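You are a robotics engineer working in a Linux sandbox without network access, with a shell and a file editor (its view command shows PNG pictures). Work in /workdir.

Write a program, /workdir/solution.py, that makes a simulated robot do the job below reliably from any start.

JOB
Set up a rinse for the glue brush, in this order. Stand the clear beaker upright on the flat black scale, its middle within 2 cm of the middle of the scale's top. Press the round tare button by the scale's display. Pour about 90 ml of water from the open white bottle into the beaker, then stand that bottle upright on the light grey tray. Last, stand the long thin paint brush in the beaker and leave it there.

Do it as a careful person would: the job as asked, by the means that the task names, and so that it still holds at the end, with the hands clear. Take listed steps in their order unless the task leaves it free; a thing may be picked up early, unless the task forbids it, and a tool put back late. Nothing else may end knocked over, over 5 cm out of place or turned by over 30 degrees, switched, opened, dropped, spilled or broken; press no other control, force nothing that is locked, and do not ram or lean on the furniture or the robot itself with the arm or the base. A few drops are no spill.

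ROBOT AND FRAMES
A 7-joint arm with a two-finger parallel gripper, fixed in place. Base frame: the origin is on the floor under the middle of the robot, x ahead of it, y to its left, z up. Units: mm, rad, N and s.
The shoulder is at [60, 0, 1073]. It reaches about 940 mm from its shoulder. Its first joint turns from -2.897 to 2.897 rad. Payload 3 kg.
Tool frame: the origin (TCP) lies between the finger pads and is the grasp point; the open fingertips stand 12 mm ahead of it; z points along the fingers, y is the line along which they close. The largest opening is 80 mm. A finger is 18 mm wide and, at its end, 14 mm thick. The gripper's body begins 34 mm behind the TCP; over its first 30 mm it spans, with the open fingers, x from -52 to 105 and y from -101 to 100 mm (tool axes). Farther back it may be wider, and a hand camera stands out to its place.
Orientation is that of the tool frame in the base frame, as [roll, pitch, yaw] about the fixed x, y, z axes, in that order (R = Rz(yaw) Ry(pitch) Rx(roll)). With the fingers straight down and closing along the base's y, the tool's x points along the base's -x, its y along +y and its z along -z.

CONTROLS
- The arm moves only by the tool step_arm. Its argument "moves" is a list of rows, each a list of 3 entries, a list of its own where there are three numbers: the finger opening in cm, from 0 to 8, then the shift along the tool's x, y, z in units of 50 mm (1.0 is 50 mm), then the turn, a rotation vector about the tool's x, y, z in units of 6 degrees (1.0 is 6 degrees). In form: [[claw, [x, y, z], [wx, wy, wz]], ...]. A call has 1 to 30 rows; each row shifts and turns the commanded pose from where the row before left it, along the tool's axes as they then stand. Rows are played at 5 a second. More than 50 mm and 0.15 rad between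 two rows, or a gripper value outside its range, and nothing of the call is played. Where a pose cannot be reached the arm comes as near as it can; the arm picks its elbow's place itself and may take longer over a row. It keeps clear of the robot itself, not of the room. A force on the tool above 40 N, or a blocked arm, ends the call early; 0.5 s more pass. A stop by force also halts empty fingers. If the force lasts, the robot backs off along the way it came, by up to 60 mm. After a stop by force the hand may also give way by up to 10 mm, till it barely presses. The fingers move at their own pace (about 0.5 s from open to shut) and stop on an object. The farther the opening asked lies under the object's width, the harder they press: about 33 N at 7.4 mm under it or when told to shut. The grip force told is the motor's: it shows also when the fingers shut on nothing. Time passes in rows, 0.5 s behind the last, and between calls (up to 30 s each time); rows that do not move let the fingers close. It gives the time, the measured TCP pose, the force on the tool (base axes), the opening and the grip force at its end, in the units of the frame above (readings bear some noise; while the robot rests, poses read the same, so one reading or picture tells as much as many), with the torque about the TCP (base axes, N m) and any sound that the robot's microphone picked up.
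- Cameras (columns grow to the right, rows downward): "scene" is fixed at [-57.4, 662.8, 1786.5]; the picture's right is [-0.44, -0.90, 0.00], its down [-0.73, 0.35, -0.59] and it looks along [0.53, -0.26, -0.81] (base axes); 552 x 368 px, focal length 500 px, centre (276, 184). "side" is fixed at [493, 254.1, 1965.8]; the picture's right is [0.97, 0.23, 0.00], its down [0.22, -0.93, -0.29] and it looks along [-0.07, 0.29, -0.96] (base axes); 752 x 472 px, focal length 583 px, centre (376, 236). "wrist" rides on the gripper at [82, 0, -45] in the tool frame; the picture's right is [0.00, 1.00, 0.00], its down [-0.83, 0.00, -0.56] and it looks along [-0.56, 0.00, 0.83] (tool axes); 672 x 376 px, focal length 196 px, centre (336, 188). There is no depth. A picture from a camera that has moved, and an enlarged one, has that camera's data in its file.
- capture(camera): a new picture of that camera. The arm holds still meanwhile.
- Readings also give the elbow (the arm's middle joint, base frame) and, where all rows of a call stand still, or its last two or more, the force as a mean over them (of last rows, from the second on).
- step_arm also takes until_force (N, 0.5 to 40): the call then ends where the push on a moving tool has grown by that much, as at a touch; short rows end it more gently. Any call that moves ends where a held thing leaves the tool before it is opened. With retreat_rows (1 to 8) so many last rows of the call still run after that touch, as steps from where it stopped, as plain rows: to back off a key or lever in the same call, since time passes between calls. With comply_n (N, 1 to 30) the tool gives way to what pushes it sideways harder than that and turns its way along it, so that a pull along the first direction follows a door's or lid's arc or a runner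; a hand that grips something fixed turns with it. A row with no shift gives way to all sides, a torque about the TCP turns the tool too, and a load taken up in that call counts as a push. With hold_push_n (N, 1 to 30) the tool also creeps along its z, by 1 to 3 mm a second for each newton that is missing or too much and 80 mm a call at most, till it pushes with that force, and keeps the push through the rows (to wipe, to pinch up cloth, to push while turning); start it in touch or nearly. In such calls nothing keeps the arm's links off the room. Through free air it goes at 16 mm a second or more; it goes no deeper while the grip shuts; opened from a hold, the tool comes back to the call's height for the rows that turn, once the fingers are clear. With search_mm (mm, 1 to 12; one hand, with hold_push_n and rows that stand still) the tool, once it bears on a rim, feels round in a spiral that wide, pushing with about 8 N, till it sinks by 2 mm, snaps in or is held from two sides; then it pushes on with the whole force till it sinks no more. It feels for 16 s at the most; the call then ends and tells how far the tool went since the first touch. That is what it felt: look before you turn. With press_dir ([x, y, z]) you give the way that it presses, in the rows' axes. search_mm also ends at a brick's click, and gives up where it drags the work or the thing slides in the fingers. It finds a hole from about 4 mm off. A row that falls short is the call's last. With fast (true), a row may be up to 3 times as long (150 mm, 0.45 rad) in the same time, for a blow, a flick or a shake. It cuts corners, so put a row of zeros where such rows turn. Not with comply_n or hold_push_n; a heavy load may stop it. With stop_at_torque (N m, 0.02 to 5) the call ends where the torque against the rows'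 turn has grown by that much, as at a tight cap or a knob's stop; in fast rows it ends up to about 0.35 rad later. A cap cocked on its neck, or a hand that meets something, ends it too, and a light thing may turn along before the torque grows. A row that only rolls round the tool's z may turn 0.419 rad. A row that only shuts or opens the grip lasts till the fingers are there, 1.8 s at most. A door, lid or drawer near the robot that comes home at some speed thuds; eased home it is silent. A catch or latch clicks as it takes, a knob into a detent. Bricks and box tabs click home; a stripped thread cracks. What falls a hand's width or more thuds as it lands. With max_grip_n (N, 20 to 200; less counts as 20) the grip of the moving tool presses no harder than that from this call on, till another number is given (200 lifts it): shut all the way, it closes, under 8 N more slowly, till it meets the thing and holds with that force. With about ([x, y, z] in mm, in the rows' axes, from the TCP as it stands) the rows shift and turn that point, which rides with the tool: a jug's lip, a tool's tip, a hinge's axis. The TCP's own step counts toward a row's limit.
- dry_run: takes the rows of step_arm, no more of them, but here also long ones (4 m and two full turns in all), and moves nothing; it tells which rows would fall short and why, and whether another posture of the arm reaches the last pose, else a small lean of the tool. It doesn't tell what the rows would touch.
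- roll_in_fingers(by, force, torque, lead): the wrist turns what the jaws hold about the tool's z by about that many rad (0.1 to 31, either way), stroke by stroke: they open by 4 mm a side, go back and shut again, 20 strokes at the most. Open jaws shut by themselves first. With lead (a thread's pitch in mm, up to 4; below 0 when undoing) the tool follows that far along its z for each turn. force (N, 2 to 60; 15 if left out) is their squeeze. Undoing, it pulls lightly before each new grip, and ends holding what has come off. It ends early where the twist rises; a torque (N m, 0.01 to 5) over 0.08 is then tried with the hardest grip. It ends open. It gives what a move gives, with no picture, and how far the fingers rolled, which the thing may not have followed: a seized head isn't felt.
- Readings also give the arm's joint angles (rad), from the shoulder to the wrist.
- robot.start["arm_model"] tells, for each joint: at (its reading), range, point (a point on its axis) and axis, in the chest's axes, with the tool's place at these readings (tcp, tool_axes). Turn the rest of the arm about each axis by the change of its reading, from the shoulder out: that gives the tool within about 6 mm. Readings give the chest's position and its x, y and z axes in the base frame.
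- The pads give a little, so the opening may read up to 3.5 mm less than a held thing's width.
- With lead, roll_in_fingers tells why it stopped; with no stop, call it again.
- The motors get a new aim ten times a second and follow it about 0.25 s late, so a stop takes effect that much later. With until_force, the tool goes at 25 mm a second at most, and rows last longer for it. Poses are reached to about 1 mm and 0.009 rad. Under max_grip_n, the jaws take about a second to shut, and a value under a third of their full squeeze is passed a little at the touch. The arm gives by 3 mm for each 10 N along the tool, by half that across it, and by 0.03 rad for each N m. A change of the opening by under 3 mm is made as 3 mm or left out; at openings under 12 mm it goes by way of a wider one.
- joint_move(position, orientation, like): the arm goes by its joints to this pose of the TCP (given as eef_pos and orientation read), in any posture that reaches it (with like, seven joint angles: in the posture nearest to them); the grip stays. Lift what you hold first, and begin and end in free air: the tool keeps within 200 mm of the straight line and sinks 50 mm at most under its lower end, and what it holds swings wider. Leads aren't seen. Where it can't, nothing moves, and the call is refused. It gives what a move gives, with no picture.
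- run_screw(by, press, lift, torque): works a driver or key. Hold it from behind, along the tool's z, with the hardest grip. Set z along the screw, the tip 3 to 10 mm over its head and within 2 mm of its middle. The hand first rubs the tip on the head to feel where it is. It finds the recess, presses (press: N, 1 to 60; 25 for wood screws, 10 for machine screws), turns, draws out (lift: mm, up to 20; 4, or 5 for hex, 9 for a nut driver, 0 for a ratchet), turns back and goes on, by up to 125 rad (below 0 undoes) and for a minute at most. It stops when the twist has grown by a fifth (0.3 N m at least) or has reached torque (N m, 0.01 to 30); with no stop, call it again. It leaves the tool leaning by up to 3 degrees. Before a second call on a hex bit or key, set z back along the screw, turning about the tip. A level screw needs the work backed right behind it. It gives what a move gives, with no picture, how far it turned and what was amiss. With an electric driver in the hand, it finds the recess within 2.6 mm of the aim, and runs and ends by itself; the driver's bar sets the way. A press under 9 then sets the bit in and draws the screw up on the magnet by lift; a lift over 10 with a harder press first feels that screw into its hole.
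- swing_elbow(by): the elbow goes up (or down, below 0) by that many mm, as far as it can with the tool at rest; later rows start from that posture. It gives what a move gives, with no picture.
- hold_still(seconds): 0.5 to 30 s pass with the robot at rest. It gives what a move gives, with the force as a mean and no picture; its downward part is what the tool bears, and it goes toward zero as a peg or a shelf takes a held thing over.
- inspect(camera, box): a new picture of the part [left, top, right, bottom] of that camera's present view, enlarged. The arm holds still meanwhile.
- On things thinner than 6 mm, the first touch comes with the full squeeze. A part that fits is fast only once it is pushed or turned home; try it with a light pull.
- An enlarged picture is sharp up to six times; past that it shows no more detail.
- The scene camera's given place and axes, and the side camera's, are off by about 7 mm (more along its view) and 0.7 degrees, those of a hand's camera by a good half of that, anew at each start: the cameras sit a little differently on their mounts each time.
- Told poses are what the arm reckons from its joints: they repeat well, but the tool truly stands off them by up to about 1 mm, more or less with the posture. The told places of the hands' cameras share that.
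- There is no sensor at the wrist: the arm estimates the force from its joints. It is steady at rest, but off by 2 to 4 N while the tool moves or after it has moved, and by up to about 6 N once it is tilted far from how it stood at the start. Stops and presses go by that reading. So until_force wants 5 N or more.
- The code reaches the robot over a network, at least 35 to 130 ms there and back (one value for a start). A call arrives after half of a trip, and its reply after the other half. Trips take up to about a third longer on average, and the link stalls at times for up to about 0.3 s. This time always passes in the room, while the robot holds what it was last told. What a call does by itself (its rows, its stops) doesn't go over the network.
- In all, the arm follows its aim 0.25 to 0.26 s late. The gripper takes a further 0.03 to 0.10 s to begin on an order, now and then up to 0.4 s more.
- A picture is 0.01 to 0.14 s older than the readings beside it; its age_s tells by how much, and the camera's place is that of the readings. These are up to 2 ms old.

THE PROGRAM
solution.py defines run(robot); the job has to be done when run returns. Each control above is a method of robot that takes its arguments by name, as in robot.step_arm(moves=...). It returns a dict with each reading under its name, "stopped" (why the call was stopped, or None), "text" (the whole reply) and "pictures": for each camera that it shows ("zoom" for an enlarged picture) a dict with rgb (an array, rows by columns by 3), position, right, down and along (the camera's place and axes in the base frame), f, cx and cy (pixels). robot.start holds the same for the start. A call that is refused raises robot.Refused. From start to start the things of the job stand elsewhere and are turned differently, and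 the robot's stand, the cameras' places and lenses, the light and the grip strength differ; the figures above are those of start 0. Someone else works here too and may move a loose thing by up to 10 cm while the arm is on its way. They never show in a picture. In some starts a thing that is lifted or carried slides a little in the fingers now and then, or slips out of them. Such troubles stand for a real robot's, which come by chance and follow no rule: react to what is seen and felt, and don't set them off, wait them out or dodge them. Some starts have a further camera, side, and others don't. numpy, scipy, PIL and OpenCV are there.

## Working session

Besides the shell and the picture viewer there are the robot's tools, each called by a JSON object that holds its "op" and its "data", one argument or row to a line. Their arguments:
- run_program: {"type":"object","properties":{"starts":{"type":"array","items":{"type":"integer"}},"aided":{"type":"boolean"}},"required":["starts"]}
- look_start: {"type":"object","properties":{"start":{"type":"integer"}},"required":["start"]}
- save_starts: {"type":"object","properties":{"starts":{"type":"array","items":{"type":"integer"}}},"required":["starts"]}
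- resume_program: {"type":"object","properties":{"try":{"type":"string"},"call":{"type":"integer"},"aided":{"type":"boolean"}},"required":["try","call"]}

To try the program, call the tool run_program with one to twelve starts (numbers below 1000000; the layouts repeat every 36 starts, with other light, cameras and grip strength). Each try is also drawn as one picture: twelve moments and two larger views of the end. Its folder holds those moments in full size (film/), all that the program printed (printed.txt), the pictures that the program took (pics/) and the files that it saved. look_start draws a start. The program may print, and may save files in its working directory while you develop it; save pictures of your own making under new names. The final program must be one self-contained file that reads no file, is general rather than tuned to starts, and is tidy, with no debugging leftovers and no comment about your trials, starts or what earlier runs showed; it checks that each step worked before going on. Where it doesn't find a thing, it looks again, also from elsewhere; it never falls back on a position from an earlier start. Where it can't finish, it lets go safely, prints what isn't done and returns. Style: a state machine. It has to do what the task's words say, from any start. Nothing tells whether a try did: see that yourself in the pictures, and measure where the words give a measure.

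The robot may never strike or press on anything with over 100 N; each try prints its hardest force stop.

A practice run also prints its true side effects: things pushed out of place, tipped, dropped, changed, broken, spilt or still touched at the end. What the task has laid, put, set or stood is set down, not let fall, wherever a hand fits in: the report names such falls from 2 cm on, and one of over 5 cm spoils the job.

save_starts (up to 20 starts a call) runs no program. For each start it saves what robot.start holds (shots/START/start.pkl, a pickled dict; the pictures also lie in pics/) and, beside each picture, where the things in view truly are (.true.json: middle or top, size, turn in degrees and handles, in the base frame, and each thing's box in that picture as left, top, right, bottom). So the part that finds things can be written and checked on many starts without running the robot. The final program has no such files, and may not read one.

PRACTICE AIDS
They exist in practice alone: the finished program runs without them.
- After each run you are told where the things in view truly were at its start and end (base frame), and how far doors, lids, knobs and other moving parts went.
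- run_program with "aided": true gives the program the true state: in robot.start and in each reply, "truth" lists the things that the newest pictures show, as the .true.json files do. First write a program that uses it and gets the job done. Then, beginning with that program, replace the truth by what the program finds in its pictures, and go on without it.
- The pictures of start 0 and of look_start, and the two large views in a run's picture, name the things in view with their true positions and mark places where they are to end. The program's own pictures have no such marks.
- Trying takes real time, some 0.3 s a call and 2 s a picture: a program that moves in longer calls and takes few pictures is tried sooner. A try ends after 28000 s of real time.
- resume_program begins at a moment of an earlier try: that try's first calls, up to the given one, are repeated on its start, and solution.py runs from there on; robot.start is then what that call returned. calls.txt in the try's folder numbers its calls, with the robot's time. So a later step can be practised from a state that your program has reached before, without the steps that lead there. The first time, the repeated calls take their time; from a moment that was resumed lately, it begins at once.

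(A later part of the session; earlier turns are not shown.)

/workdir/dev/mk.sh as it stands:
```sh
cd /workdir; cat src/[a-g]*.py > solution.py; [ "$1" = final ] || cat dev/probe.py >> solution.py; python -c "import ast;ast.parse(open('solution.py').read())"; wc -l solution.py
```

View /workdir/dev/out.png

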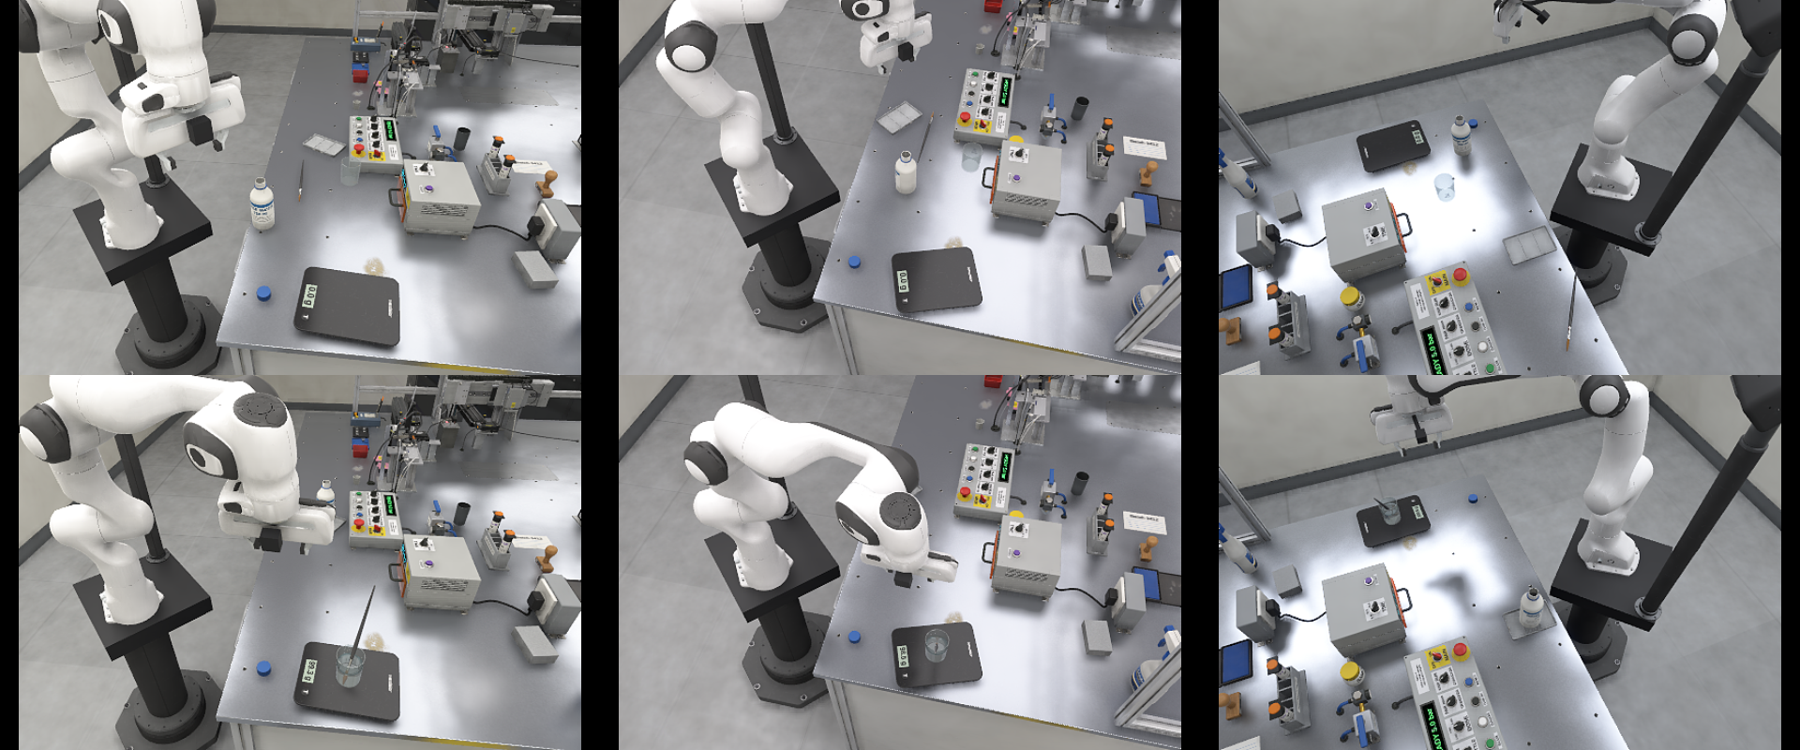

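{"op": "run_program", "data": {
  "starts": [679994,234164,670341,475965,513063,756233,682402,16285,664431,922190,585294,838556]
}}

```text
start 679994: the program ran to its end; ended at 319 s after 284 calls; force stops 0; side effects: none; picture: runs/033_start679994/film.png
truly, at the start (base frame, mm): beaker middle [539.0, 522.0, 938.0], turned -135.0 degrees; bench scale middle [668.0, 336.0, 909.0], turned -50.0 degrees; bench scale tare button middle [638.0, 239.0, 919.0], slid to -0.0 (shut 0.0, open 2.0); rinse water bottle middle [445.0, 277.0, 974.0], turned 36.0 degrees; parts tray middle [205.0, 706.0, 905.0], turned 139.0 degrees; small paint brush middle [334.0, 476.0, 905.0], turned 174.0 degrees; lid middle [587.0, 163.0, 908.0], turned -45.0 degrees
truly, at the end (base frame, mm): beaker middle [668.0, 335.0, 956.0], turned -160.0 degrees; bench scale middle [668.0, 336.0, 909.0], turned -50.0 degrees; bench scale tare button middle [638.0, 239.0, 919.0], slid to -0.0 (shut 0.0, open 2.0); rinse water bottle middle [205.0, 708.0, 981.0], turned 101.0 degrees; parts tray middle [205.0, 706.0, 905.0], turned 139.0 degrees; small paint brush middle [656.0, 369.0, 1018.0], turned -70.0 degrees; lid middle [587.0, 163.0, 908.0], turned -45.0 degrees; purple start button middle [657.0, 644.0, 1015.0], slid to -0.0 (shut 0.0, open 3.0)
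truly, parts that move: bench scale tare button slides from 0 (shut) to 2 (open) mm: -0 at the start, -0 to 1.5 on the way, -0 at the end; purple start button slides from 0 (shut) to 3 (open) mm: -0 at the start, -0 to -0 on the way, -0 at the end; cure time dial turns from 0 (shut) to 110 (open) degrees: 0 at the start, 0 to 0 on the way, 0 at the end; red emergency stop button slides from 0 (shut) to 6 (open) mm: 0 at the start, 0 to 0 on the way, 0 at the end; curing drawer slides from 0 (shut) to 115 (open) mm: 0 at the start, 0 to 0 on the way, 0 at the end; main switch turns from 0 (shut) to 90 (open) degrees: 90 at the start, 90 to 90 on the way, 90 at the end; blue reset button slides from 0 (shut) to 3 (open) mm: -0 at the start, -0 to -0 on the way, -0 at the end; conveyor switch turns from 0 (shut) to 70 (open) degrees: 0 at the start, 0 to 0 on the way, 0 at the end
take_beaker: the beaker isn't where it was
poured 90.7 g
all done

start 234164: the program ran to its end; ended at 410 s after 348 calls; force stops 0; side effects: none; picture: runs/033_start234164/film.png
truly, at the start (base frame, mm): beaker middle [542.0, 431.0, 938.0], turned -118.0 degrees; bench scale middle [718.0, 348.0, 909.0], turned -67.0 degrees; bench scale tare button middle [661.0, 264.0, 919.0], slid to -0.0 (shut 0.0, open 2.0); rinse water bottle middle [539.0, 212.0, 974.0], turned -162.0 degrees; parts tray middle [415.0, 487.0, 905.0], turned -105.0 degrees; small paint brush middle [224.0, 433.0, 905.0], turned 119.0 degrees; lid middle [587.0, 92.0, 908.0], turned -45.0 degrees
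truly, at the end (base frame, mm): beaker middle [719.0, 349.0, 956.0], turned -124.0 degrees; bench scale middle [718.0, 348.0, 909.0], turned -67.0 degrees; bench scale tare button middle [661.0, 264.0, 919.0], slid to -0.0 (shut 0.0, open 2.0); rinse water bottle middle [414.0, 486.0, 981.0], turned -122.0 degrees; parts tray middle [415.0, 487.0, 905.0], turned -105.0 degrees; small paint brush middle [708.0, 384.0, 1017.0], turned -71.0 degrees; lid middle [587.0, 92.0, 908.0], turned -45.0 degrees; purple start button middle [658.0, 573.0, 1015.0], slid to -0.0 (shut 0.0, open 3.0); cure time dial middle [594.0, 636.0, 1019.0], turned to 0.0 degrees (shut 0.0, open 110.0); curing drawer middle [619.0, 598.0, 927.0], slid to 0.0 (shut 0.0, open 115.0)
truly, parts that move: bench scale tare button slides from 0 (shut) to 2 (open) mm: -0 at the start, -0 to 1.5 on the way, -0 at the end; purple start button slides from 0 (shut) to 3 (open) mm: -0 at the start, -0 to -0 on the way, -0 at the end; cure time dial turns from 0 (shut) to 110 (open) degrees: 0 at the start, 0 to 0 on the way, 0 at the end; curing drawer slides from 0 (shut) to 115 (open) mm: 0 at the start, 0 to 0 on the way, 0 at the end; red emergency stop button slides from 0 (shut) to 6 (open) mm: 0 at the start, 0 to 0 on the way, 0 at the end; main switch turns from 0 (shut) to 90 (open) degrees: 90 at the start, 90 to 90 on the way, 90 at the end; blue reset button slides from 0 (shut) to 3 (open) mm: -0 at the start, -0 to -0 on the way, -0 at the end; conveyor switch turns from 0 (shut) to 70 (open) degrees: 0 at the start, 0 to 0 on the way, 0 at the end
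take_beaker: the beaker isn't where it was
poured 89.2 g
place_brush: the arm stopped short (stopped in row 3: the held thing left the tool; the commanded pose is now the measured one)
place_brush: the arm stopped short (stopped in row 3: the held thing left the tool; the commanded pose is now the measured one)
all done

start 670341: the program ran to its end; ended at 299 s after 293 calls; force stops 0; side effects: none; picture: runs/033_start670341/film.png
truly, at the start (base frame, mm): beaker middle [404.0, 284.0, 938.0], turned -28.0 degrees; bench scale middle [508.0, 436.0, 909.0], turned -55.0 degrees; bench scale tare button middle [469.0, 341.0, 919.0], slid to -0.0 (shut 0.0, open 2.0); rinse water bottle middle [284.0, 369.0, 974.0], turned -121.0 degrees; parts tray middle [209.0, 547.0, 905.0], turned -97.0 degrees; small paint brush middle [124.0, 477.0, 905.0], turned -45.0 degrees
truly, at the end (base frame, mm): beaker middle [509.0, 435.0, 956.0], turned -8.0 degrees; bench scale middle [508.0, 436.0, 909.0], turned -55.0 degrees; bench scale tare button middle [469.0, 341.0, 919.0], slid to -0.0 (shut 0.0, open 2.0); rinse water bottle middle [210.0, 546.0, 981.0], turned 59.0 degrees; parts tray middle [209.0, 547.0, 905.0], turned -97.0 degrees; small paint brush middle [482.0, 459.0, 1018.0], turned -40.0 degrees; purple start button middle [587.0, 643.0, 1015.0], slid to -0.0 (shut 0.0, open 3.0); cure time dial middle [523.0, 707.0, 1019.0], turned to 0.0 degrees (shut 0.0, open 110.0); lid middle [516.0, 163.0, 908.0], turned -45.0 degrees; curing drawer middle [548.0, 668.0, 927.0], slid to 0.0 (shut 0.0, open 115.0); red emergency stop button middle [285.0, 702.0, 965.0], slid to 0.0 (shut 0.0, open 6.0); main switch middle [334.0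, 737.0, 954.0], turned to 90.0 degrees (shut 0.0, open 90.0)
truly, parts that move: bench scale tare button slides from 0 (shut) to 2 (open) mm: -0 at the start, -0 to 1.5 on the way, -0 at the end; red emergency stop button slides from 0 (shut) to 6 (open) mm: 0 at the start, 0 to 0 on the way, 0 at the end; cure time dial turns from 0 (shut) to 110 (open) degrees: 0 at the start, 0 to 0 on the way, 0 at the end; purple start button slides from 0 (shut) to 3 (open) mm: -0 at the start, -0 to -0 on the way, -0 at the end; main switch turns from 0 (shut) to 90 (open) degrees: 90 at the start, 90 to 90 on the way, 90 at the end; conveyor switch turns from 0 (shut) to 70 (open) degrees: 0 at the start, 0 to 0 on the way, 0 at the end; blue reset button slides from 0 (shut) to 3 (open) mm: -0 at the start, -0 to -0 on the way, -0 at the end; curing drawer slides from 0 (shut) to 115 (open) mm: 0 at the start, 0 to 0 on the way, 0 at the end
take_bottle: the arm finds no way there
poured 90.1 g
all done

start 475965: the program ran to its end; ended at 328 s after 297 calls; force stops 0; side effects: none; picture: runs/033_start475965/film.png
truly, at the start (base frame, mm): beaker middle [483.0, 402.0, 938.0], turned -112.0 degrees; bench scale middle [722.0, 402.0, 909.0], turned -53.0 degrees; bench scale tare button middle [686.0, 307.0, 919.0], slid to -0.0 (shut 0.0, open 2.0); rinse water bottle middle [489.0, 207.0, 974.0], turned -146.0 degrees; parts tray middle [341.0, 522.0, 905.0], turned -155.0 degrees; small paint brush middle [110.0, 601.0, 905.0], turned 180.0 degrees; red emergency stop button middle [320.0, 667.0, 965.0], slid to 0.0 (shut 0.0, open 6.0)
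truly, at the end (base frame, mm): beaker middle [723.0, 402.0, 956.0], turned 138.0 degrees; bench scale middle [722.0, 402.0, 909.0], turned -53.0 degrees; bench scale tare button middle [686.0, 307.0, 919.0], slid to -0.0 (shut 0.0, open 2.0); rinse water bottle middle [341.0, 521.0, 981.0], turned -126.0 degrees; parts tray middle [341.0, 522.0, 905.0], turned -155.0 degrees; small paint brush middle [758.0, 396.0, 1018.0], turned 169.0 degrees; lid middle [552.0, 127.0, 908.0], turned -45.0 degrees; purple start button middle [622.0, 608.0, 1015.0], slid to -0.0 (shut 0.0, open 3.0); cure time dial middle [559.0, 672.0, 1019.0], turned to 0.0 degrees (shut 0.0, open 110.0); curing drawer middle [584.0, 633.0, 927.0], slid to 0.0 (shut 0.0, open 115.0)
truly, parts that move: bench scale tare button slides from 0 (shut) to 2 (open) mm: -0 at the start, -0 to 1.5 on the way, -0 at the end; red emergency stop button slides from 0 (shut) to 6 (open) mm: 0 at the start, 0 to 0 on the way, 0 at the end; purple start button slides from 0 (shut) to 3 (open) mm: -0 at the start, -0 to -0 on the way, -0 at the end; cure time dial turns from 0 (shut) to 110 (open) degrees: 0 at the start, 0 to 0 on the way, 0 at the end; curing drawer slides from 0 (shut) to 115 (open) mm: 0 at the start, 0 to 0 on the way, 0 at the end; main switch turns from 0 (shut) to 90 (open) degrees: 90 at the start, 90 to 90 on the way, 90 at the end; conveyor switch turns from 0 (shut) to 70 (open) degrees: 0 at the start, 0 to 0 on the way, 0 at the end; blue reset button slides from 0 (shut) to 3 (open) mm: -0 at the start, -0 to -0 on the way, -0 at the end
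poured 91.1 g
all done

start 513063: the program ran to its end; ended at 359 s after 310 calls; force stops 0; side effects: none; picture: runs/033_start513063/film.png
truly, at the start (base frame, mm): beaker middle [356.0, 365.0, 938.0], turned -34.0 degrees; bench scale middle [705.0, 418.0, 909.0], turned -28.0 degrees; bench scale tare button middle [713.0, 316.0, 919.0], slid to -0.0 (shut 0.0, open 2.0); rinse water bottle middle [478.0, 424.0, 974.0], turned 41.0 degrees; parts tray middle [332.0, 544.0, 905.0], turned -45.0 degrees; small paint brush middle [173.0, 524.0, 905.0], turned 169.0 degrees; red emergency stop button middle [320.0, 667.0, 965.0], slid to 0.0 (shut 0.0, open 6.0)
truly, at the end (base frame, mm): beaker middle [706.0, 417.0, 956.0], turned -64.0 degrees; bench scale middle [705.0, 418.0, 909.0], turned -28.0 degrees; bench scale tare button middle [713.0, 316.0, 919.0], slid to -0.0 (shut 0.0, open 2.0); rinse water bottle middle [332.0, 544.0, 981.0], turned 55.0 degrees; parts tray middle [332.0, 544.0, 905.0], turned -45.0 degrees; small paint brush middle [863.0, 388.0, 914.0], turned 171.0 degrees; purple start button middle [622.0, 608.0, 1015.0], slid to -0.0 (shut 0.0, open 3.0); lid middle [552.0, 127.0, 908.0], turned -45.0 degrees; cure time dial middle [559.0, 672.0, 1019.0], turned to 0.0 degrees (shut 0.0, open 110.0); curing drawer middle [584.0, 633.0, 927.0], slid to 0.0 (shut 0.0, open 115.0)
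truly, parts that move: bench scale tare button slides from 0 (shut) to 2 (open) mm: -0 at the start, -0 to 1.5 on the way, -0 at the end; red emergency stop button slides from 0 (shut) to 6 (open) mm: 0 at the start, 0 to 0 on the way, 0 at the end; purple start button slides from 0 (shut) to 3 (open) mm: -0 at the start, -0 to -0 on the way, -0 at the end; cure time dial turns from 0 (shut) to 110 (open) degrees: 0 at the start, 0 to 0 on the way, 0 at the end; curing drawer slides from 0 (shut) to 115 (open) mm: 0 at the start, 0 to 0 on the way, 0 at the end; main switch turns from 0 (shut) to 90 (open) degrees: 90 at the start, 90 to 90 on the way, 90 at the end; blue reset button slides from 0 (shut) to 3 (open) mm: -0 at the start, -0 to -0 on the way, -0 at the end; conveyor switch turns from 0 (shut) to 70 (open) degrees: 0 at the start, 0 to 0 on the way, 0 at the end
poured 90.9 g
take_brush: the brush isn't where it was
place_brush: the brush has swivelled in the fingers
place_brush: no clear way was found
recover: no clear way was found
recover: no clear way was found
recover: no clear way was found
recover: no clear way was found
recover: no clear way was found
recover: no clear way was found
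recover: no clear way was found
recover: no clear way was found
recover: no clear way was found
recover: no clear way was found
recover: no clear way was found
recover: no clear way was found
recover: no clear way was found
recover: no clear way was found
recover: no clear way was found
recover: no clear way was found
recover: no clear way was found
recover: no clear way was found
recover: no clear way was found
not done: the brush in the beaker

start 756233: the program ran to its end; ended at 295 s after 281 calls; force stops 0; side effects: none; picture: runs/033_start756233/film.png
truly, at the start (base frame, mm): beaker middle [550.0, 526.0, 938.0], turned -74.0 degrees; bench scale middle [665.0, 383.0, 909.0], turned -45.0 degrees; bench scale tare button middle [643.0, 283.0, 919.0], slid to -0.0 (shut 0.0, open 2.0); rinse water bottle middle [525.0, 251.0, 974.0], turned -123.0 degrees; parts tray middle [333.0, 545.0, 905.0], turned -45.0 degrees; small paint brush middle [135.0, 658.0, 905.0], turned -118.0 degrees; red emergency stop button middle [320.0, 667.0, 965.0], slid to 0.0 (shut 0.0, open 6.0); blue reset button middle [267.0, 727.0, 950.0], slid to -0.0 (shut 0.0, open 3.0)
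truly, at the end (base frame, mm): beaker middle [664.0, 382.0, 956.0], turned -84.0 degrees; bench scale middle [665.0, 383.0, 909.0], turned -45.0 degrees; bench scale tare button middle [643.0, 283.0, 919.0], slid to -0.0 (shut 0.0, open 2.0); rinse water bottle middle [332.0, 544.0, 981.0], turned -74.0 degrees; parts tray middle [333.0, 545.0, 905.0], turned -45.0 degrees; small paint brush middle [653.0, 416.0, 1018.0], turned -70.0 degrees; lid middle [551.0, 127.0, 908.0], turned -45.0 degrees; purple start button middle [622.0, 608.0, 1015.0], slid to -0.0 (shut 0.0, open 3.0); cure time dial middle [558.0, 672.0, 1019.0], turned to 0.0 degrees (shut 0.0, open 110.0); curing drawer middle [583.0, 633.0, 927.0], slid to 0.0 (shut 0.0, open 115.0)
truly, parts that move: bench scale tare button slides from 0 (shut) to 2 (open) mm: -0 at the start, -0 to 1.4 on the way, -0 at the end; red emergency stop button slides from 0 (shut) to 6 (open) mm: 0 at the start, 0 to 0 on the way, 0 at the end; blue reset button slides from 0 (shut) to 3 (open) mm: -0 at the start, -0 to -0 on the way, -0 at the end; purple start button slides from 0 (shut) to 3 (open) mm: -0 at the start, -0 to -0 on the way, -0 at the end; cure time dial turns from 0 (shut) to 110 (open) degrees: 0 at the start, 0 to 0 on the way, 0 at the end; curing drawer slides from 0 (shut) to 115 (open) mm: 0 at the start, 0 to 0 on the way, 0 at the end; main switch turns from 0 (shut) to 90 (open) degrees: 90 at the start, 90 to 90 on the way, 90 at the end; conveyor switch turns from 0 (shut) to 70 (open) degrees: 0 at the start, 0 to 0 on the way, 0 at the end
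poured 91.5 g
all done

start 682402: the program ran to its end; ended at 321 s after 305 calls; force stops 0; side effects: none; picture: runs/033_start682402/film.png
truly, at the start (base frame, mm): beaker middle [441.0, 378.0, 938.0], turned -41.0 degrees; bench scale middle [692.0, 375.0, 909.0], turned -24.0 degrees; bench scale tare button middle [707.0, 274.0, 919.0], slid to -0.0 (shut 0.0, open 2.0); rinse water bottle middle [454.0, 238.0, 974.0], turned -146.0 degrees; parts tray middle [339.0, 591.0, 905.0], turned -56.0 degrees; small paint brush middle [102.0, 683.0, 905.0], turned 147.0 degrees; lid middle [552.0, 198.0, 908.0], turned -45.0 degrees
truly, at the end (base frame, mm): beaker middle [692.0, 375.0, 956.0], turned -101.0 degrees; bench scale middle [692.0, 375.0, 909.0], turned -24.0 degrees; bench scale tare button middle [707.0, 274.0, 919.0], slid to -0.0 (shut 0.0, open 2.0); rinse water bottle middle [340.0, 590.0, 981.0], turned 84.0 degrees; parts tray middle [339.0, 591.0, 905.0], turned -56.0 degrees; small paint brush middle [710.0, 344.0, 1018.0], turned 119.0 degrees; lid middle [552.0, 198.0, 908.0], turned -45.0 degrees; purple start button middle [622.0, 679.0, 1015.0], slid to -0.0 (shut 0.0, open 3.0)
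truly, parts that move: bench scale tare button slides from 0 (shut) to 2 (open) mm: -0 at the start, -0 to 1.4 on the way, -0 at the end; purple start button slides from 0 (shut) to 3 (open) mm: -0 at the start, -0 to -0 on the way, -0 at the end; cure time dial turns from 0 (shut) to 110 (open) degrees: 0 at the start, 0 to 0 on the way, 0 at the end; red emergency stop button slides from 0 (shut) to 6 (open) mm: 0 at the start, 0 to 0 on the way, 0 at the end; curing drawer slides from 0 (shut) to 115 (open) mm: 0 at the start, 0 to 0 on the way, 0 at the end; main switch turns from 0 (shut) to 90 (open) degrees: 90 at the start, 90 to 90 on the way, 90 at the end; blue reset button slides from 0 (shut) to 3 (open) mm: -0 at the start, -0 to -0 on the way, -0 at the end; conveyor switch turns from 0 (shut) to 70 (open) degrees: 0 at the start, 0 to 0 on the way, 0 at the end
poured 91.0 g
all done

start 16285: the program ran to its end; ended at 345 s after 306 calls; force stops 0; side effects: none; picture: runs/033_start16285/film.png
truly, at the start (base frame, mm): beaker middle [567.0, 567.0, 938.0], turned 40.0 degrees; bench scale middle [749.0, 264.0, 909.0], turned -3.0 degrees; bench scale tare button middle [800.0, 175.0, 919.0], slid to -0.0 (shut 0.0, open 2.0); rinse water bottle middle [384.0, 486.0, 974.0], turned -27.0 degrees; parts tray middle [308.0, 593.0, 905.0], turned 95.0 degrees; small paint brush middle [126.0, 629.0, 905.0], turned -145.0 degrees
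truly, at the end (base frame, mm): beaker middle [747.0, 264.0, 956.0], turned 0.0 degrees; bench scale middle [749.0, 264.0, 909.0], turned -2.0 degrees; bench scale tare button middle [800.0, 175.0, 919.0], slid to -0.0 (shut 0.0, open 2.0); rinse water bottle middle [308.0, 593.0, 981.0], turned -8.0 degrees; parts tray middle [308.0, 593.0, 905.0], turned 95.0 degrees; small paint brush middle [738.0, 299.0, 1018.0], turned -74.0 degrees; lid middle [622.0, 127.0, 908.0], turned -45.0 degrees
truly, parts that move: bench scale tare button slides from 0 (shut) to 2 (open) mm: -0 at the start, -0 to 1.5 on the way, -0 at the end; purple start button slides from 0 (shut) to 3 (open) mm: -0 at the start, -0 to -0 on the way, -0 at the end; cure time dial turns from 0 (shut) to 110 (open) degrees: 0 at the start, 0 to 0 on the way, 0 at the end; red emergency stop button slides from 0 (shut) to 6 (open) mm: 0 at the start, 0 to 0 on the way, 0 at the end; curing drawer slides from 0 (shut) to 115 (open) mm: -0 at the start, -0 to -0 on the way, -0 at the end; main switch turns from 0 (shut) to 90 (open) degrees: 90 at the start, 90 to 90 on the way, 90 at the end; blue reset button slides from 0 (shut) to 3 (open) mm: -0 at the start, -0 to -0 on the way, -0 at the end; conveyor switch turns from 0 (shut) to 70 (open) degrees: 0 at the start, 0 to 0 on the way, 0 at the end
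poured 91.4 g
all done

start 664431: the program ran to its end; ended at 314 s after 287 calls; force stops 0; side effects: none; picture: runs/033_start664431/film.png
truly, at the start (base frame, mm): beaker middle [424.0, 261.0, 938.0], turned 80.0 degrees; bench scale middle [626.0, 328.0, 909.0], turned -19.0 degrees; bench scale tare button middle [651.0, 229.0, 919.0], slid to -0.0 (shut 0.0, open 2.0); rinse water bottle middle [484.0, 151.0, 974.0], turned -137.0 degrees; parts tray middle [271.0, 428.0, 905.0], turned -111.0 degrees; small paint brush middle [153.0, 571.0, 905.0], turned 64.0 degrees; purple start button middle [587.0, 573.0, 1015.0], slid to -0.0 (shut 0.0, open 3.0); cure time dial middle [523.0, 636.0, 1019.0], turned to 0.0 degrees (shut 0.0, open 110.0); red emergency stop button middle [285.0, 631.0, 965.0], slid to 0.0 (shut 0.0, open 6.0); main switch middle [334.0, 666.0, 954.0], turned to 90.0 degrees (shut 0.0, open 90.0); curing drawer middle [548.0, 598.0, 927.0], slid to 0.0 (shut 0.0, open 115.0)
truly, at the end (base frame, mm): beaker middle [628.0, 329.0, 956.0], turned 120.0 degrees; bench scale middle [626.0, 328.0, 909.0], turned -19.0 degrees; bench scale tare button middle [651.0, 229.0, 919.0], slid to -0.0 (shut 0.0, open 2.0); rinse water bottle middle [270.0, 428.0, 981.0], turned 133.0 degrees; parts tray middle [271.0, 428.0, 905.0], turned -111.0 degrees; small paint brush middle [615.0, 362.0, 1018.0], turned -68.0 degrees; purple start button middle [587.0, 573.0, 1015.0], slid to -0.0 (shut 0.0, open 3.0); lid middle [516.0, 92.0, 908.0], turned -45.0 degrees; cure time dial middle [523.0, 636.0, 1019.0], turned to 0.0 degrees (shut 0.0, open 110.0); curing drawer middle [548.0, 598.0, 927.0], slid to 0.0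 (shut 0.0, open 115.0)
truly, parts that move: bench scale tare button slides from 0 (shut) to 2 (open) mm: -0 at the start, -0 to 1.4 on the way, -0 at the end; purple start button slides from 0 (shut) to 3 (open) mm: -0 at the start, -0 to -0 on the way, -0 at the end; cure time dial turns from 0 (shut) to 110 (open) degrees: 0 at the start, 0 to 0 on the way, 0 at the end; red emergency stop button slides from 0 (shut) to 6 (open) mm: 0 at the start, 0 to 0 on the way, 0 at the end; main switch turns from 0 (shut) to 90 (open) degrees: 90 at the start, 90 to 90 on the way, 90 at the end; curing drawer slides from 0 (shut) to 115 (open) mm: 0 at the start, 0 to 0 on the way, 0 at the end; conveyor switch turns from 0 (shut) to 70 (open) degrees: 0 at the start, 0 to 0 on the way, 0 at the end; blue reset button slides from 0 (shut) to 3 (open) mm: -0 at the start, -0 to -0 on the way, -0 at the end
poured 89.8 g
all done

start 922190: the program ran to its end; ended at 332 s after 321 calls; force stops 0; side effects: none; picture: runs/033_start922190/film.png
truly, at the start (base frame, mm): beaker middle [411.0, 678.0, 938.0], turned -44.0 degrees; bench scale middle [714.0, 382.0, 909.0], turned -19.0 degrees; bench scale tare button middle [739.0, 283.0, 919.0], slid to -0.0 (shut 0.0, open 2.0); rinse water bottle middle [446.0, 306.0, 974.0], turned 86.0 degrees; parts tray middle [292.0, 499.0, 905.0], turned -66.0 degrees; small paint brush middle [92.0, 561.0, 905.0], turned 139.0 degrees; lid middle [516.0, 163.0, 908.0], turned -45.0 degrees
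truly, at the end (base frame, mm): beaker middle [717.0, 382.0, 956.0], turned -24.0 degrees; bench scale middle [714.0, 382.0, 909.0], turned -19.0 degrees; bench scale tare button middle [739.0, 283.0, 919.0], slid to -0.0 (shut 0.0, open 2.0); rinse water bottle middle [290.0, 499.0, 980.0], turned 86.0 degrees; parts tray middle [292.0, 499.0, 905.0], turned -66.0 degrees; small paint brush middle [740.0, 354.0, 1018.0], turned 131.0 degrees; lid middle [516.0, 163.0, 908.0], turned -45.0 degrees; purple start button middle [587.0, 643.0, 1015.0], slid to -0.0 (shut 0.0, open 3.0)
truly, parts that move: bench scale tare button slides from 0 (shut) to 2 (open) mm: -0 at the start, -0 to 1.5 on the way, -0 at the end; purple start button slides from 0 (shut) to 3 (open) mm: -0 at the start, -0 to -0 on the way, -0 at the end; cure time dial turns from 0 (shut) to 110 (open) degrees: 0 at the start, 0 to 0 on the way, 0 at the end; curing drawer slides from 0 (shut) to 115 (open) mm: 0 at the start, 0 to 0 on the way, 0 at the end; red emergency stop button slides from 0 (shut) to 6 (open) mm: 0 at the start, 0 to 0 on the way, 0 at the end; main switch turns from 0 (shut) to 90 (open) degrees: 90 at the start, 90 to 90 on the way, 90 at the end; conveyor switch turns from 0 (shut) to 70 (open) degrees: 0 at the start, 0 to 0 on the way, 0 at the end; blue reset button slides from 0 (shut) to 3 (open) mm: -0 at the start, -0 to -0 on the way, -0 at the end
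poured 91.6 g
all done

start 585294: the program ran to its end; ended at 324 s after 296 calls; force stops 0; side effects: none; picture: runs/033_start585294/film.png
truly, at the start (base frame, mm): beaker middle [380.0, 409.0, 938.0], turned 151.0 degrees; bench scale middle [711.0, 363.0, 909.0], turned 0.0 degrees; bench scale tare button middle [766.0, 277.0, 919.0], slid to -0.0 (shut 0.0, open 2.0); rinse water bottle middle [435.0, 325.0, 974.0], turned 140.0 degrees; parts tray middle [177.0, 684.0, 905.0], turned 136.0 degrees; small paint brush middle [189.0, 472.0, 905.0], turned -45.0 degrees; red emergency stop button middle [356.0, 702.0, 965.0], slid to 0.0 (shut 0.0, open 6.0); blue reset button middle [303.0, 762.0, 950.0], slid to -0.0 (shut 0.0, open 3.0); black camera button middle [267.0, 798.0, 950.0], slid to -0.0 (shut 0.0, open 3.0); white gauge button middle [232.0, 833.0, 950.0], slid to -0.0 (shut 0.0, open 3.0)
truly, at the end (base frame, mm): beaker middle [714.0, 360.0, 956.0], turned 161.0 degrees; bench scale middle [711.0, 363.0, 909.0], turned 0.0 degrees; bench scale tare button middle [766.0, 277.0, 919.0], slid to -0.0 (shut 0.0, open 2.0); rinse water bottle middle [176.0, 684.0, 981.0], turned -150.0 degrees; parts tray middle [177.0, 685.0, 905.0], turned 136.0 degrees; small paint brush middle [697.0, 392.0, 1018.0], turned -60.0 degrees; lid middle [587.0, 163.0, 908.0], turned -45.0 degrees; purple start button middle [658.0, 643.0, 1015.0], slid to -0.0 (shut 0.0, open 3.0)
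truly, parts that move: bench scale tare button slides from 0 (shut) to 2 (open) mm: -0 at the start, -0 to 1.4 on the way, -0 at the end; red emergency stop button slides from 0 (shut) to 6 (open) mm: 0 at the start, 0 to 0 on the way, 0 at the end; blue reset button slides from 0 (shut) to 3 (open) mm: -0 at the start, -0 to -0 on the way, -0 at the end; black camera button slides from 0 (shut) to 3 (open) mm: -0 at the start, -0 to -0 on the way, -0 at the end; white gauge button slides from 0 (shut) to 3 (open) mm: -0 at the start, -0 to -0 on the way, -0 at the end; purple start button slides from 0 (shut) to 3 (open) mm: -0 at the start, -0 to -0 on the way, -0 at the end; cure time dial turns from 0 (shut) to 110 (open) degrees: 0 at the start, 0 to 0 on the way, 0 at the end; main switch turns from 0 (shut) to 90 (open) degrees: 90 at the start, 90 to 90 on the way, 90 at the end
poured 90.8 g
all done

start 838556: the program ran to its end; ended at 348 s after 322 calls; force stops 0; side effects: none; picture: runs/033_start838556/film.png
truly, at the start (base frame, mm): beaker middle [542.0, 450.0, 938.0], turned 170.0 degrees; bench scale middle [717.0, 308.0, 909.0], turned -44.0 degrees; bench scale tare button middle [697.0, 208.0, 919.0], slid to -0.0 (shut 0.0, open 2.0); rinse water bottle middle [233.0, 434.0, 974.0], turned 37.0 degrees; parts tray middle [333.0, 494.0, 905.0], turned 158.0 degrees; small paint brush middle [52.0, 581.0, 905.0], turned -75.0 degrees; red emergency stop button middle [285.0, 631.0, 965.0], slid to 0.0 (shut 0.0, open 6.0); cure time dial middle [523.0, 636.0, 1019.0], turned to 0.0 degrees (shut 0.0, open 110.0); purple start button middle [587.0, 573.0, 1015.0], slid to -0.0 (shut 0.0, open 3.0); main switch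 middle [334.0, 666.0, 954.0], turned to 90.0 degrees (shut 0.0, open 90.0)
truly, at the end (base frame, mm): beaker middle [718.0, 307.0, 956.0], turned 140.0 degrees; bench scale middle [717.0, 308.0, 909.0], turned -44.0 degrees; bench scale tare button middle [697.0, 208.0, 919.0], slid to -0.0 (shut 0.0, open 2.0); rinse water bottle middle [334.0, 494.0, 981.0], turned 51.0 degrees; parts tray middle [333.0, 494.0, 905.0], turned 158.0 degrees; small paint brush middle [703.0, 340.0, 1018.0], turned -68.0 degrees; lid middle [516.0, 92.0, 908.0], turned -45.0 degrees; purple start button middle [587.0, 573.0, 1015.0], slid to -0.0 (shut 0.0, open 3.0); cure time dial middle [523.0, 636.0, 1019.0], turned to 0.0 degrees (shut 0.0, open 110.0)
truly, parts that move: bench scale tare button slides from 0 (shut) to 2 (open) mm: -0 at the start, -0 to 1.5 on the way, -0 at the end; red emergency stop button slides from 0 (shut) to 6 (open) mm: 0 at the start, 0 to 0 on the way, 0 at the end; cure time dial turns from 0 (shut) to 110 (open) degrees: 0 at the start, 0 to 0 on the way, 0 at the end; purple start button slides from 0 (shut) to 3 (open) mm: -0 at the start, -0 to -0 on the way, -0 at the end; main switch turns from 0 (shut) to 90 (open) degrees: 90 at the start, 90 to 90 on the way, 90 at the end; curing drawer slides from 0 (shut) to 115 (open) mm: 0 at the start, 0 to 0 on the way, 0 at the end; conveyor switch turns from 0 (shut) to 70 (open) degrees: 0 at the start, 0 to 0 on the way, 0 at the end; blue reset button slides from 0 (shut) to 3 (open) mm: -0 at the start, -0 to -0 on the way, -0 at the end
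poured 93.7 g
place_brush: the arm stopped short (stopped in row 3: the held thing left the tool; the commanded pose is now the measured one)
all done
```

```bash
cd /workdir; tail -32 runs/033_start513063/calls.txt | paste - - - - ; ls runs/033_start513063/pics | tail -24 | paste - - - -; ls runs/033_start513063/film
```

```text
279 320.5 s step_arm	280 320.6 s capture	281 322.2 s step_arm	282 322.3 s capture
283 323.8 s step_arm	284 323.9 s capture	285 325.3 s step_arm	286 325.4 s capture
287 326.9 s step_arm	288 326.9 s capture	289 328.3 s step_arm	290 328.4 s capture
291 329.7 s step_arm	292 329.8 s capture	293 331.1 s step_arm	294 331.2 s capture
295 332.6 s step_arm	296 332.7 s capture	297 334.0 s step_arm	298 334.1 s capture
299 336.0 s step_arm	300 336.1 s capture	301 337.3 s step_arm	302 337.4 s capture
303 338.6 s step_arm	304 338.7 s capture	305 341.1 s hold_still	306 347.7 s step_arm
307 353.3 s step_arm	308 354.5 s step_arm	309 356.2 s step_arm	310 358.6 s step_arm
312_wrist.json	312_wrist.png	315_wrist.json	315_wrist.png
317_wrist.json	317_wrist.png	319_wrist.json	319_wrist.png
321_wrist.json	321_wrist.png	323_wrist.json	323_wrist.png
325_wrist.json	325_wrist.png	327_wrist.json	327_wrist.png
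329_wrist.json	329_wrist.png	331_wrist.json	331_wrist.png
333_wrist.json	333_wrist.png	335_wrist.json	335_wrist.png
00_0s.png
01_20s.png
02_59s.png
03_78s.png
04_100s.png
05_121s.png
06_157s.png
07_186s.png
08_219s.png
09_258s.png
10_306s.png
11_359s.png
```

View /workdir/runs/033_start513063/film.png

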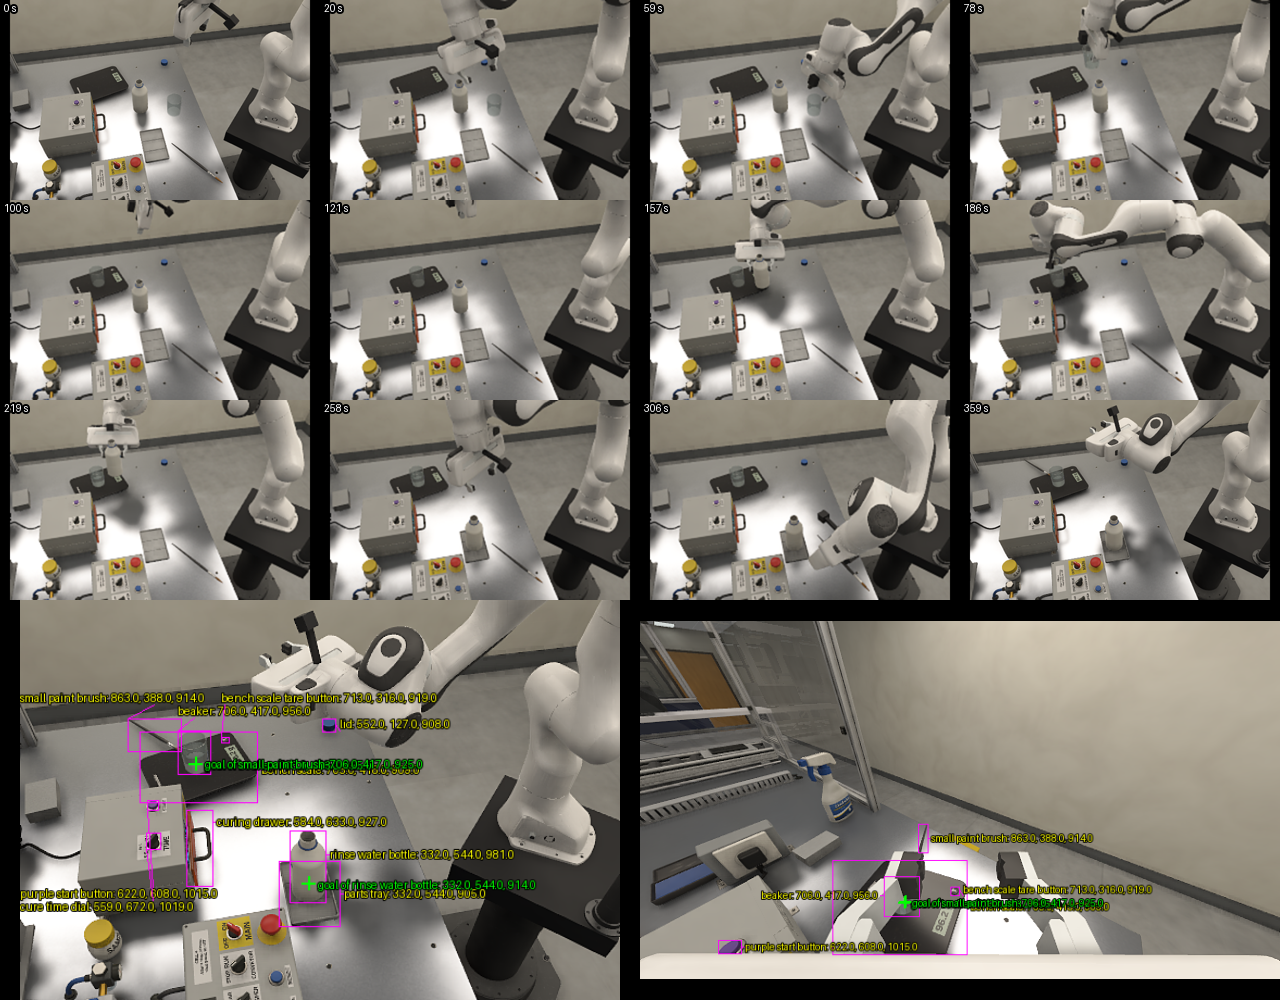

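```bash
cd /workdir; python - <<'EOF'
import glob,json
from PIL import Image,ImageDraw
F=sorted(glob.glob('runs/033_start513063/pics/*_wrist.png'))[-12:]
S=Image.new('RGB',(504*4,282*3))
for i,f in enumerate(F):
    im=Image.open(f).convert('RGB').resize((504,282));ImageDraw.Draw(im).text((4,4),f.split('/')[-1],fill=(255,0,0));S.paste(im,(i%4*504,i//4*282))
S.save('dev/out.png')
EOF
sh dev/mk.sh
```

```text
1825 solution.py
```

View /workdir/dev/out.png

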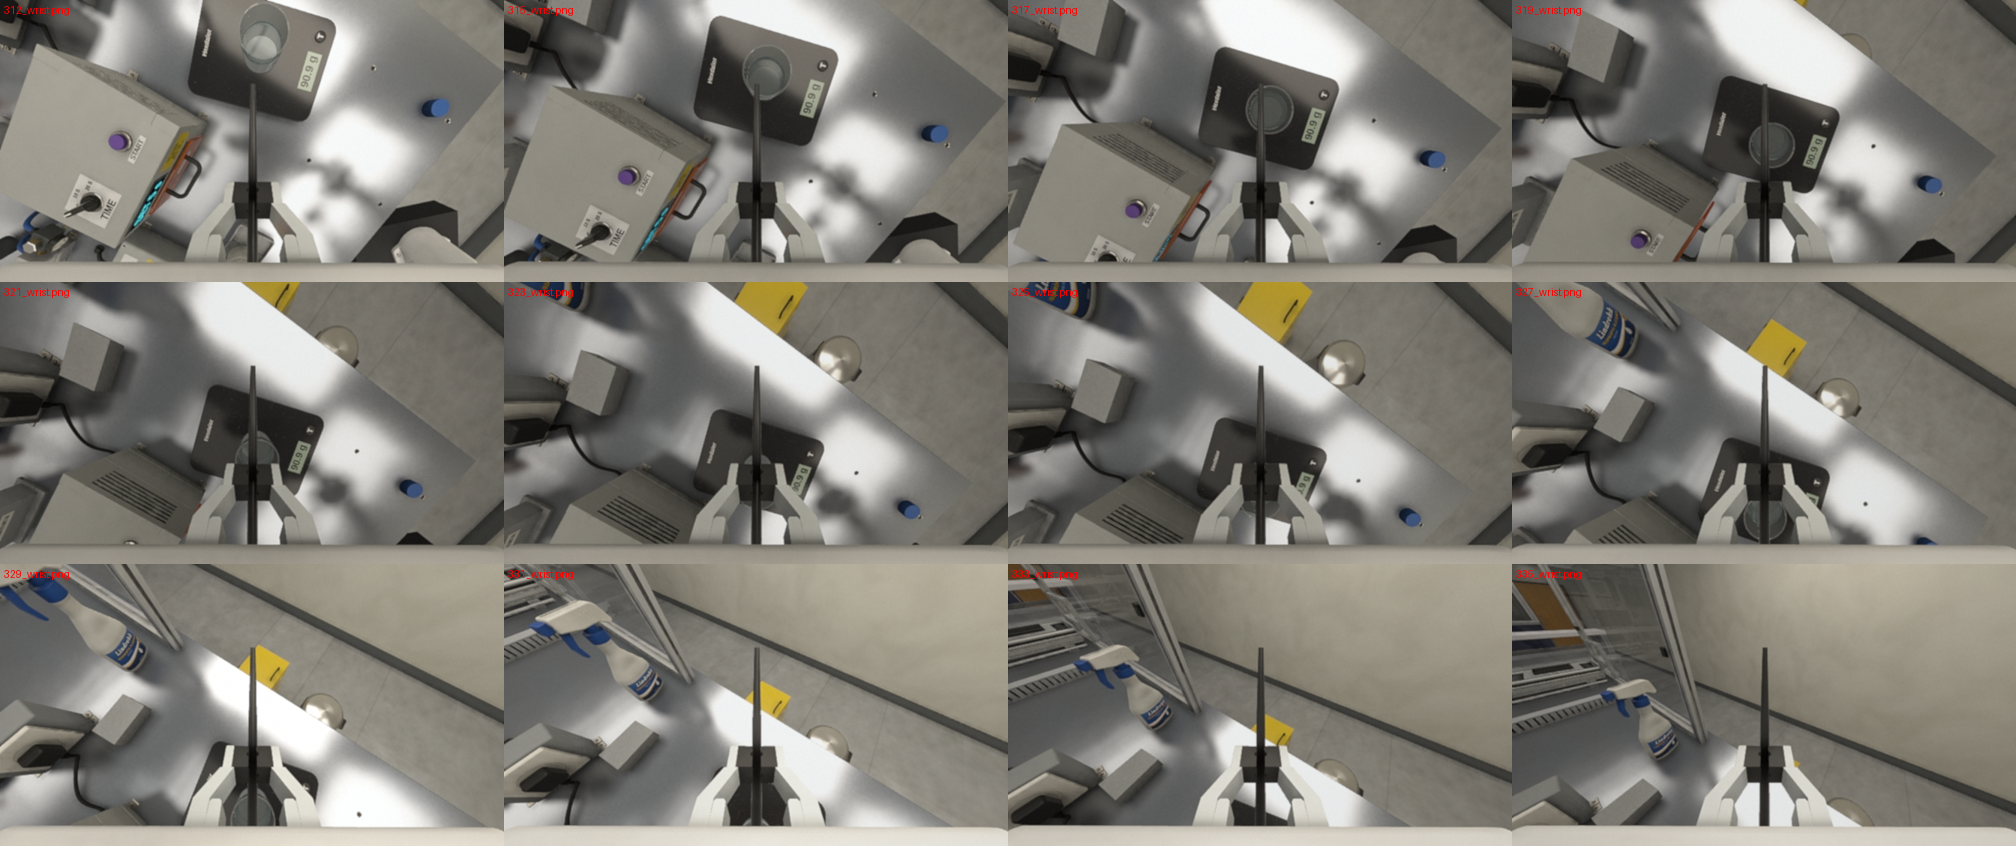

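{"op": "run_program", "data": {
  "starts": [513063],
  "aided": true
}}

```text
start 513063: the program ran to its end; ended at 376 s after 322 calls; force stops 0; side effects: none; picture: runs/034_start513063/film.png
truly, at the start (base frame, mm): beaker middle [356.0, 365.0, 938.0], turned -34.0 degrees; bench scale middle [705.0, 418.0, 909.0], turned -28.0 degrees; bench scale tare button middle [713.0, 316.0, 919.0], slid to -0.0 (shut 0.0, open 2.0); rinse water bottle middle [478.0, 424.0, 974.0], turned 41.0 degrees; parts tray middle [332.0, 544.0, 905.0], turned -45.0 degrees; small paint brush middle [173.0, 524.0, 905.0], turned 169.0 degrees; red emergency stop button middle [320.0, 667.0, 965.0], slid to 0.0 (shut 0.0, open 6.0)
truly, at the end (base frame, mm): beaker middle [706.0, 418.0, 956.0], turned -43.0 degrees; bench scale middle [705.0, 418.0, 909.0], turned -28.0 degrees; bench scale tare button middle [713.0, 316.0, 919.0], slid to -0.0 (shut 0.0, open 2.0); rinse water bottle middle [331.0, 544.0, 981.0], turned 60.0 degrees; parts tray middle [332.0, 544.0, 905.0], turned -45.0 degrees; small paint brush middle [821.0, 431.0, 921.0], turned 156.0 degrees; purple start button middle [622.0, 608.0, 1015.0], slid to -0.0 (shut 0.0, open 3.0); lid middle [552.0, 127.0, 908.0], turned -45.0 degrees; cure time dial middle [559.0, 672.0, 1019.0], turned to 0.0 degrees (shut 0.0, open 110.0); curing drawer middle [584.0, 633.0, 927.0], slid to 0.0 (shut 0.0, open 115.0)
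truly, parts that move: bench scale tare button slides from 0 (shut) to 2 (open) mm: -0 at the start, -0 to 1.4 on the way, -0 at the end; red emergency stop button slides from 0 (shut) to 6 (open) mm: 0 at the start, 0 to 0 on the way, 0 at the end; purple start button slides from 0 (shut) to 3 (open) mm: -0 at the start, -0 to -0 on the way, -0 at the end; cure time dial turns from 0 (shut) to 110 (open) degrees: 0 at the start, 0 to 0 on the way, 0 at the end; curing drawer slides from 0 (shut) to 115 (open) mm: 0 at the start, 0 to 0 on the way, 0 at the end; main switch turns from 0 (shut) to 90 (open) degrees: 90 at the start, 90 to 90 on the way, 90 at the end; blue reset button slides from 0 (shut) to 3 (open) mm: -0 at the start, -0 to -0 on the way, -0 at the end; conveyor switch turns from 0 (shut) to 70 (open) degrees: 0 at the start, 0 to 0 on the way, 0 at the end
tare: the beaker isn't where it was
poured 90.5 g
place_brush: the brush has swivelled in the fingers
place_brush: no clear way was found
recover: no clear way was found
recover: no clear way was found
recover: no clear way was found
recover: no clear way was found
recover: no clear way was found
recover: no clear way was found
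recover: no clear way was found
recover: no clear way was found
recover: no clear way was found
recover: no clear way was found
recover: no clear way was found
recover: no clear way was found
recover: no clear way was found
recover: no clear way was found
recover: no clear way was found
recover: no clear way was found
recover: no clear way was found
recover: no clear way was found
recover: no clear way was found
not done: the brush in the beaker
```

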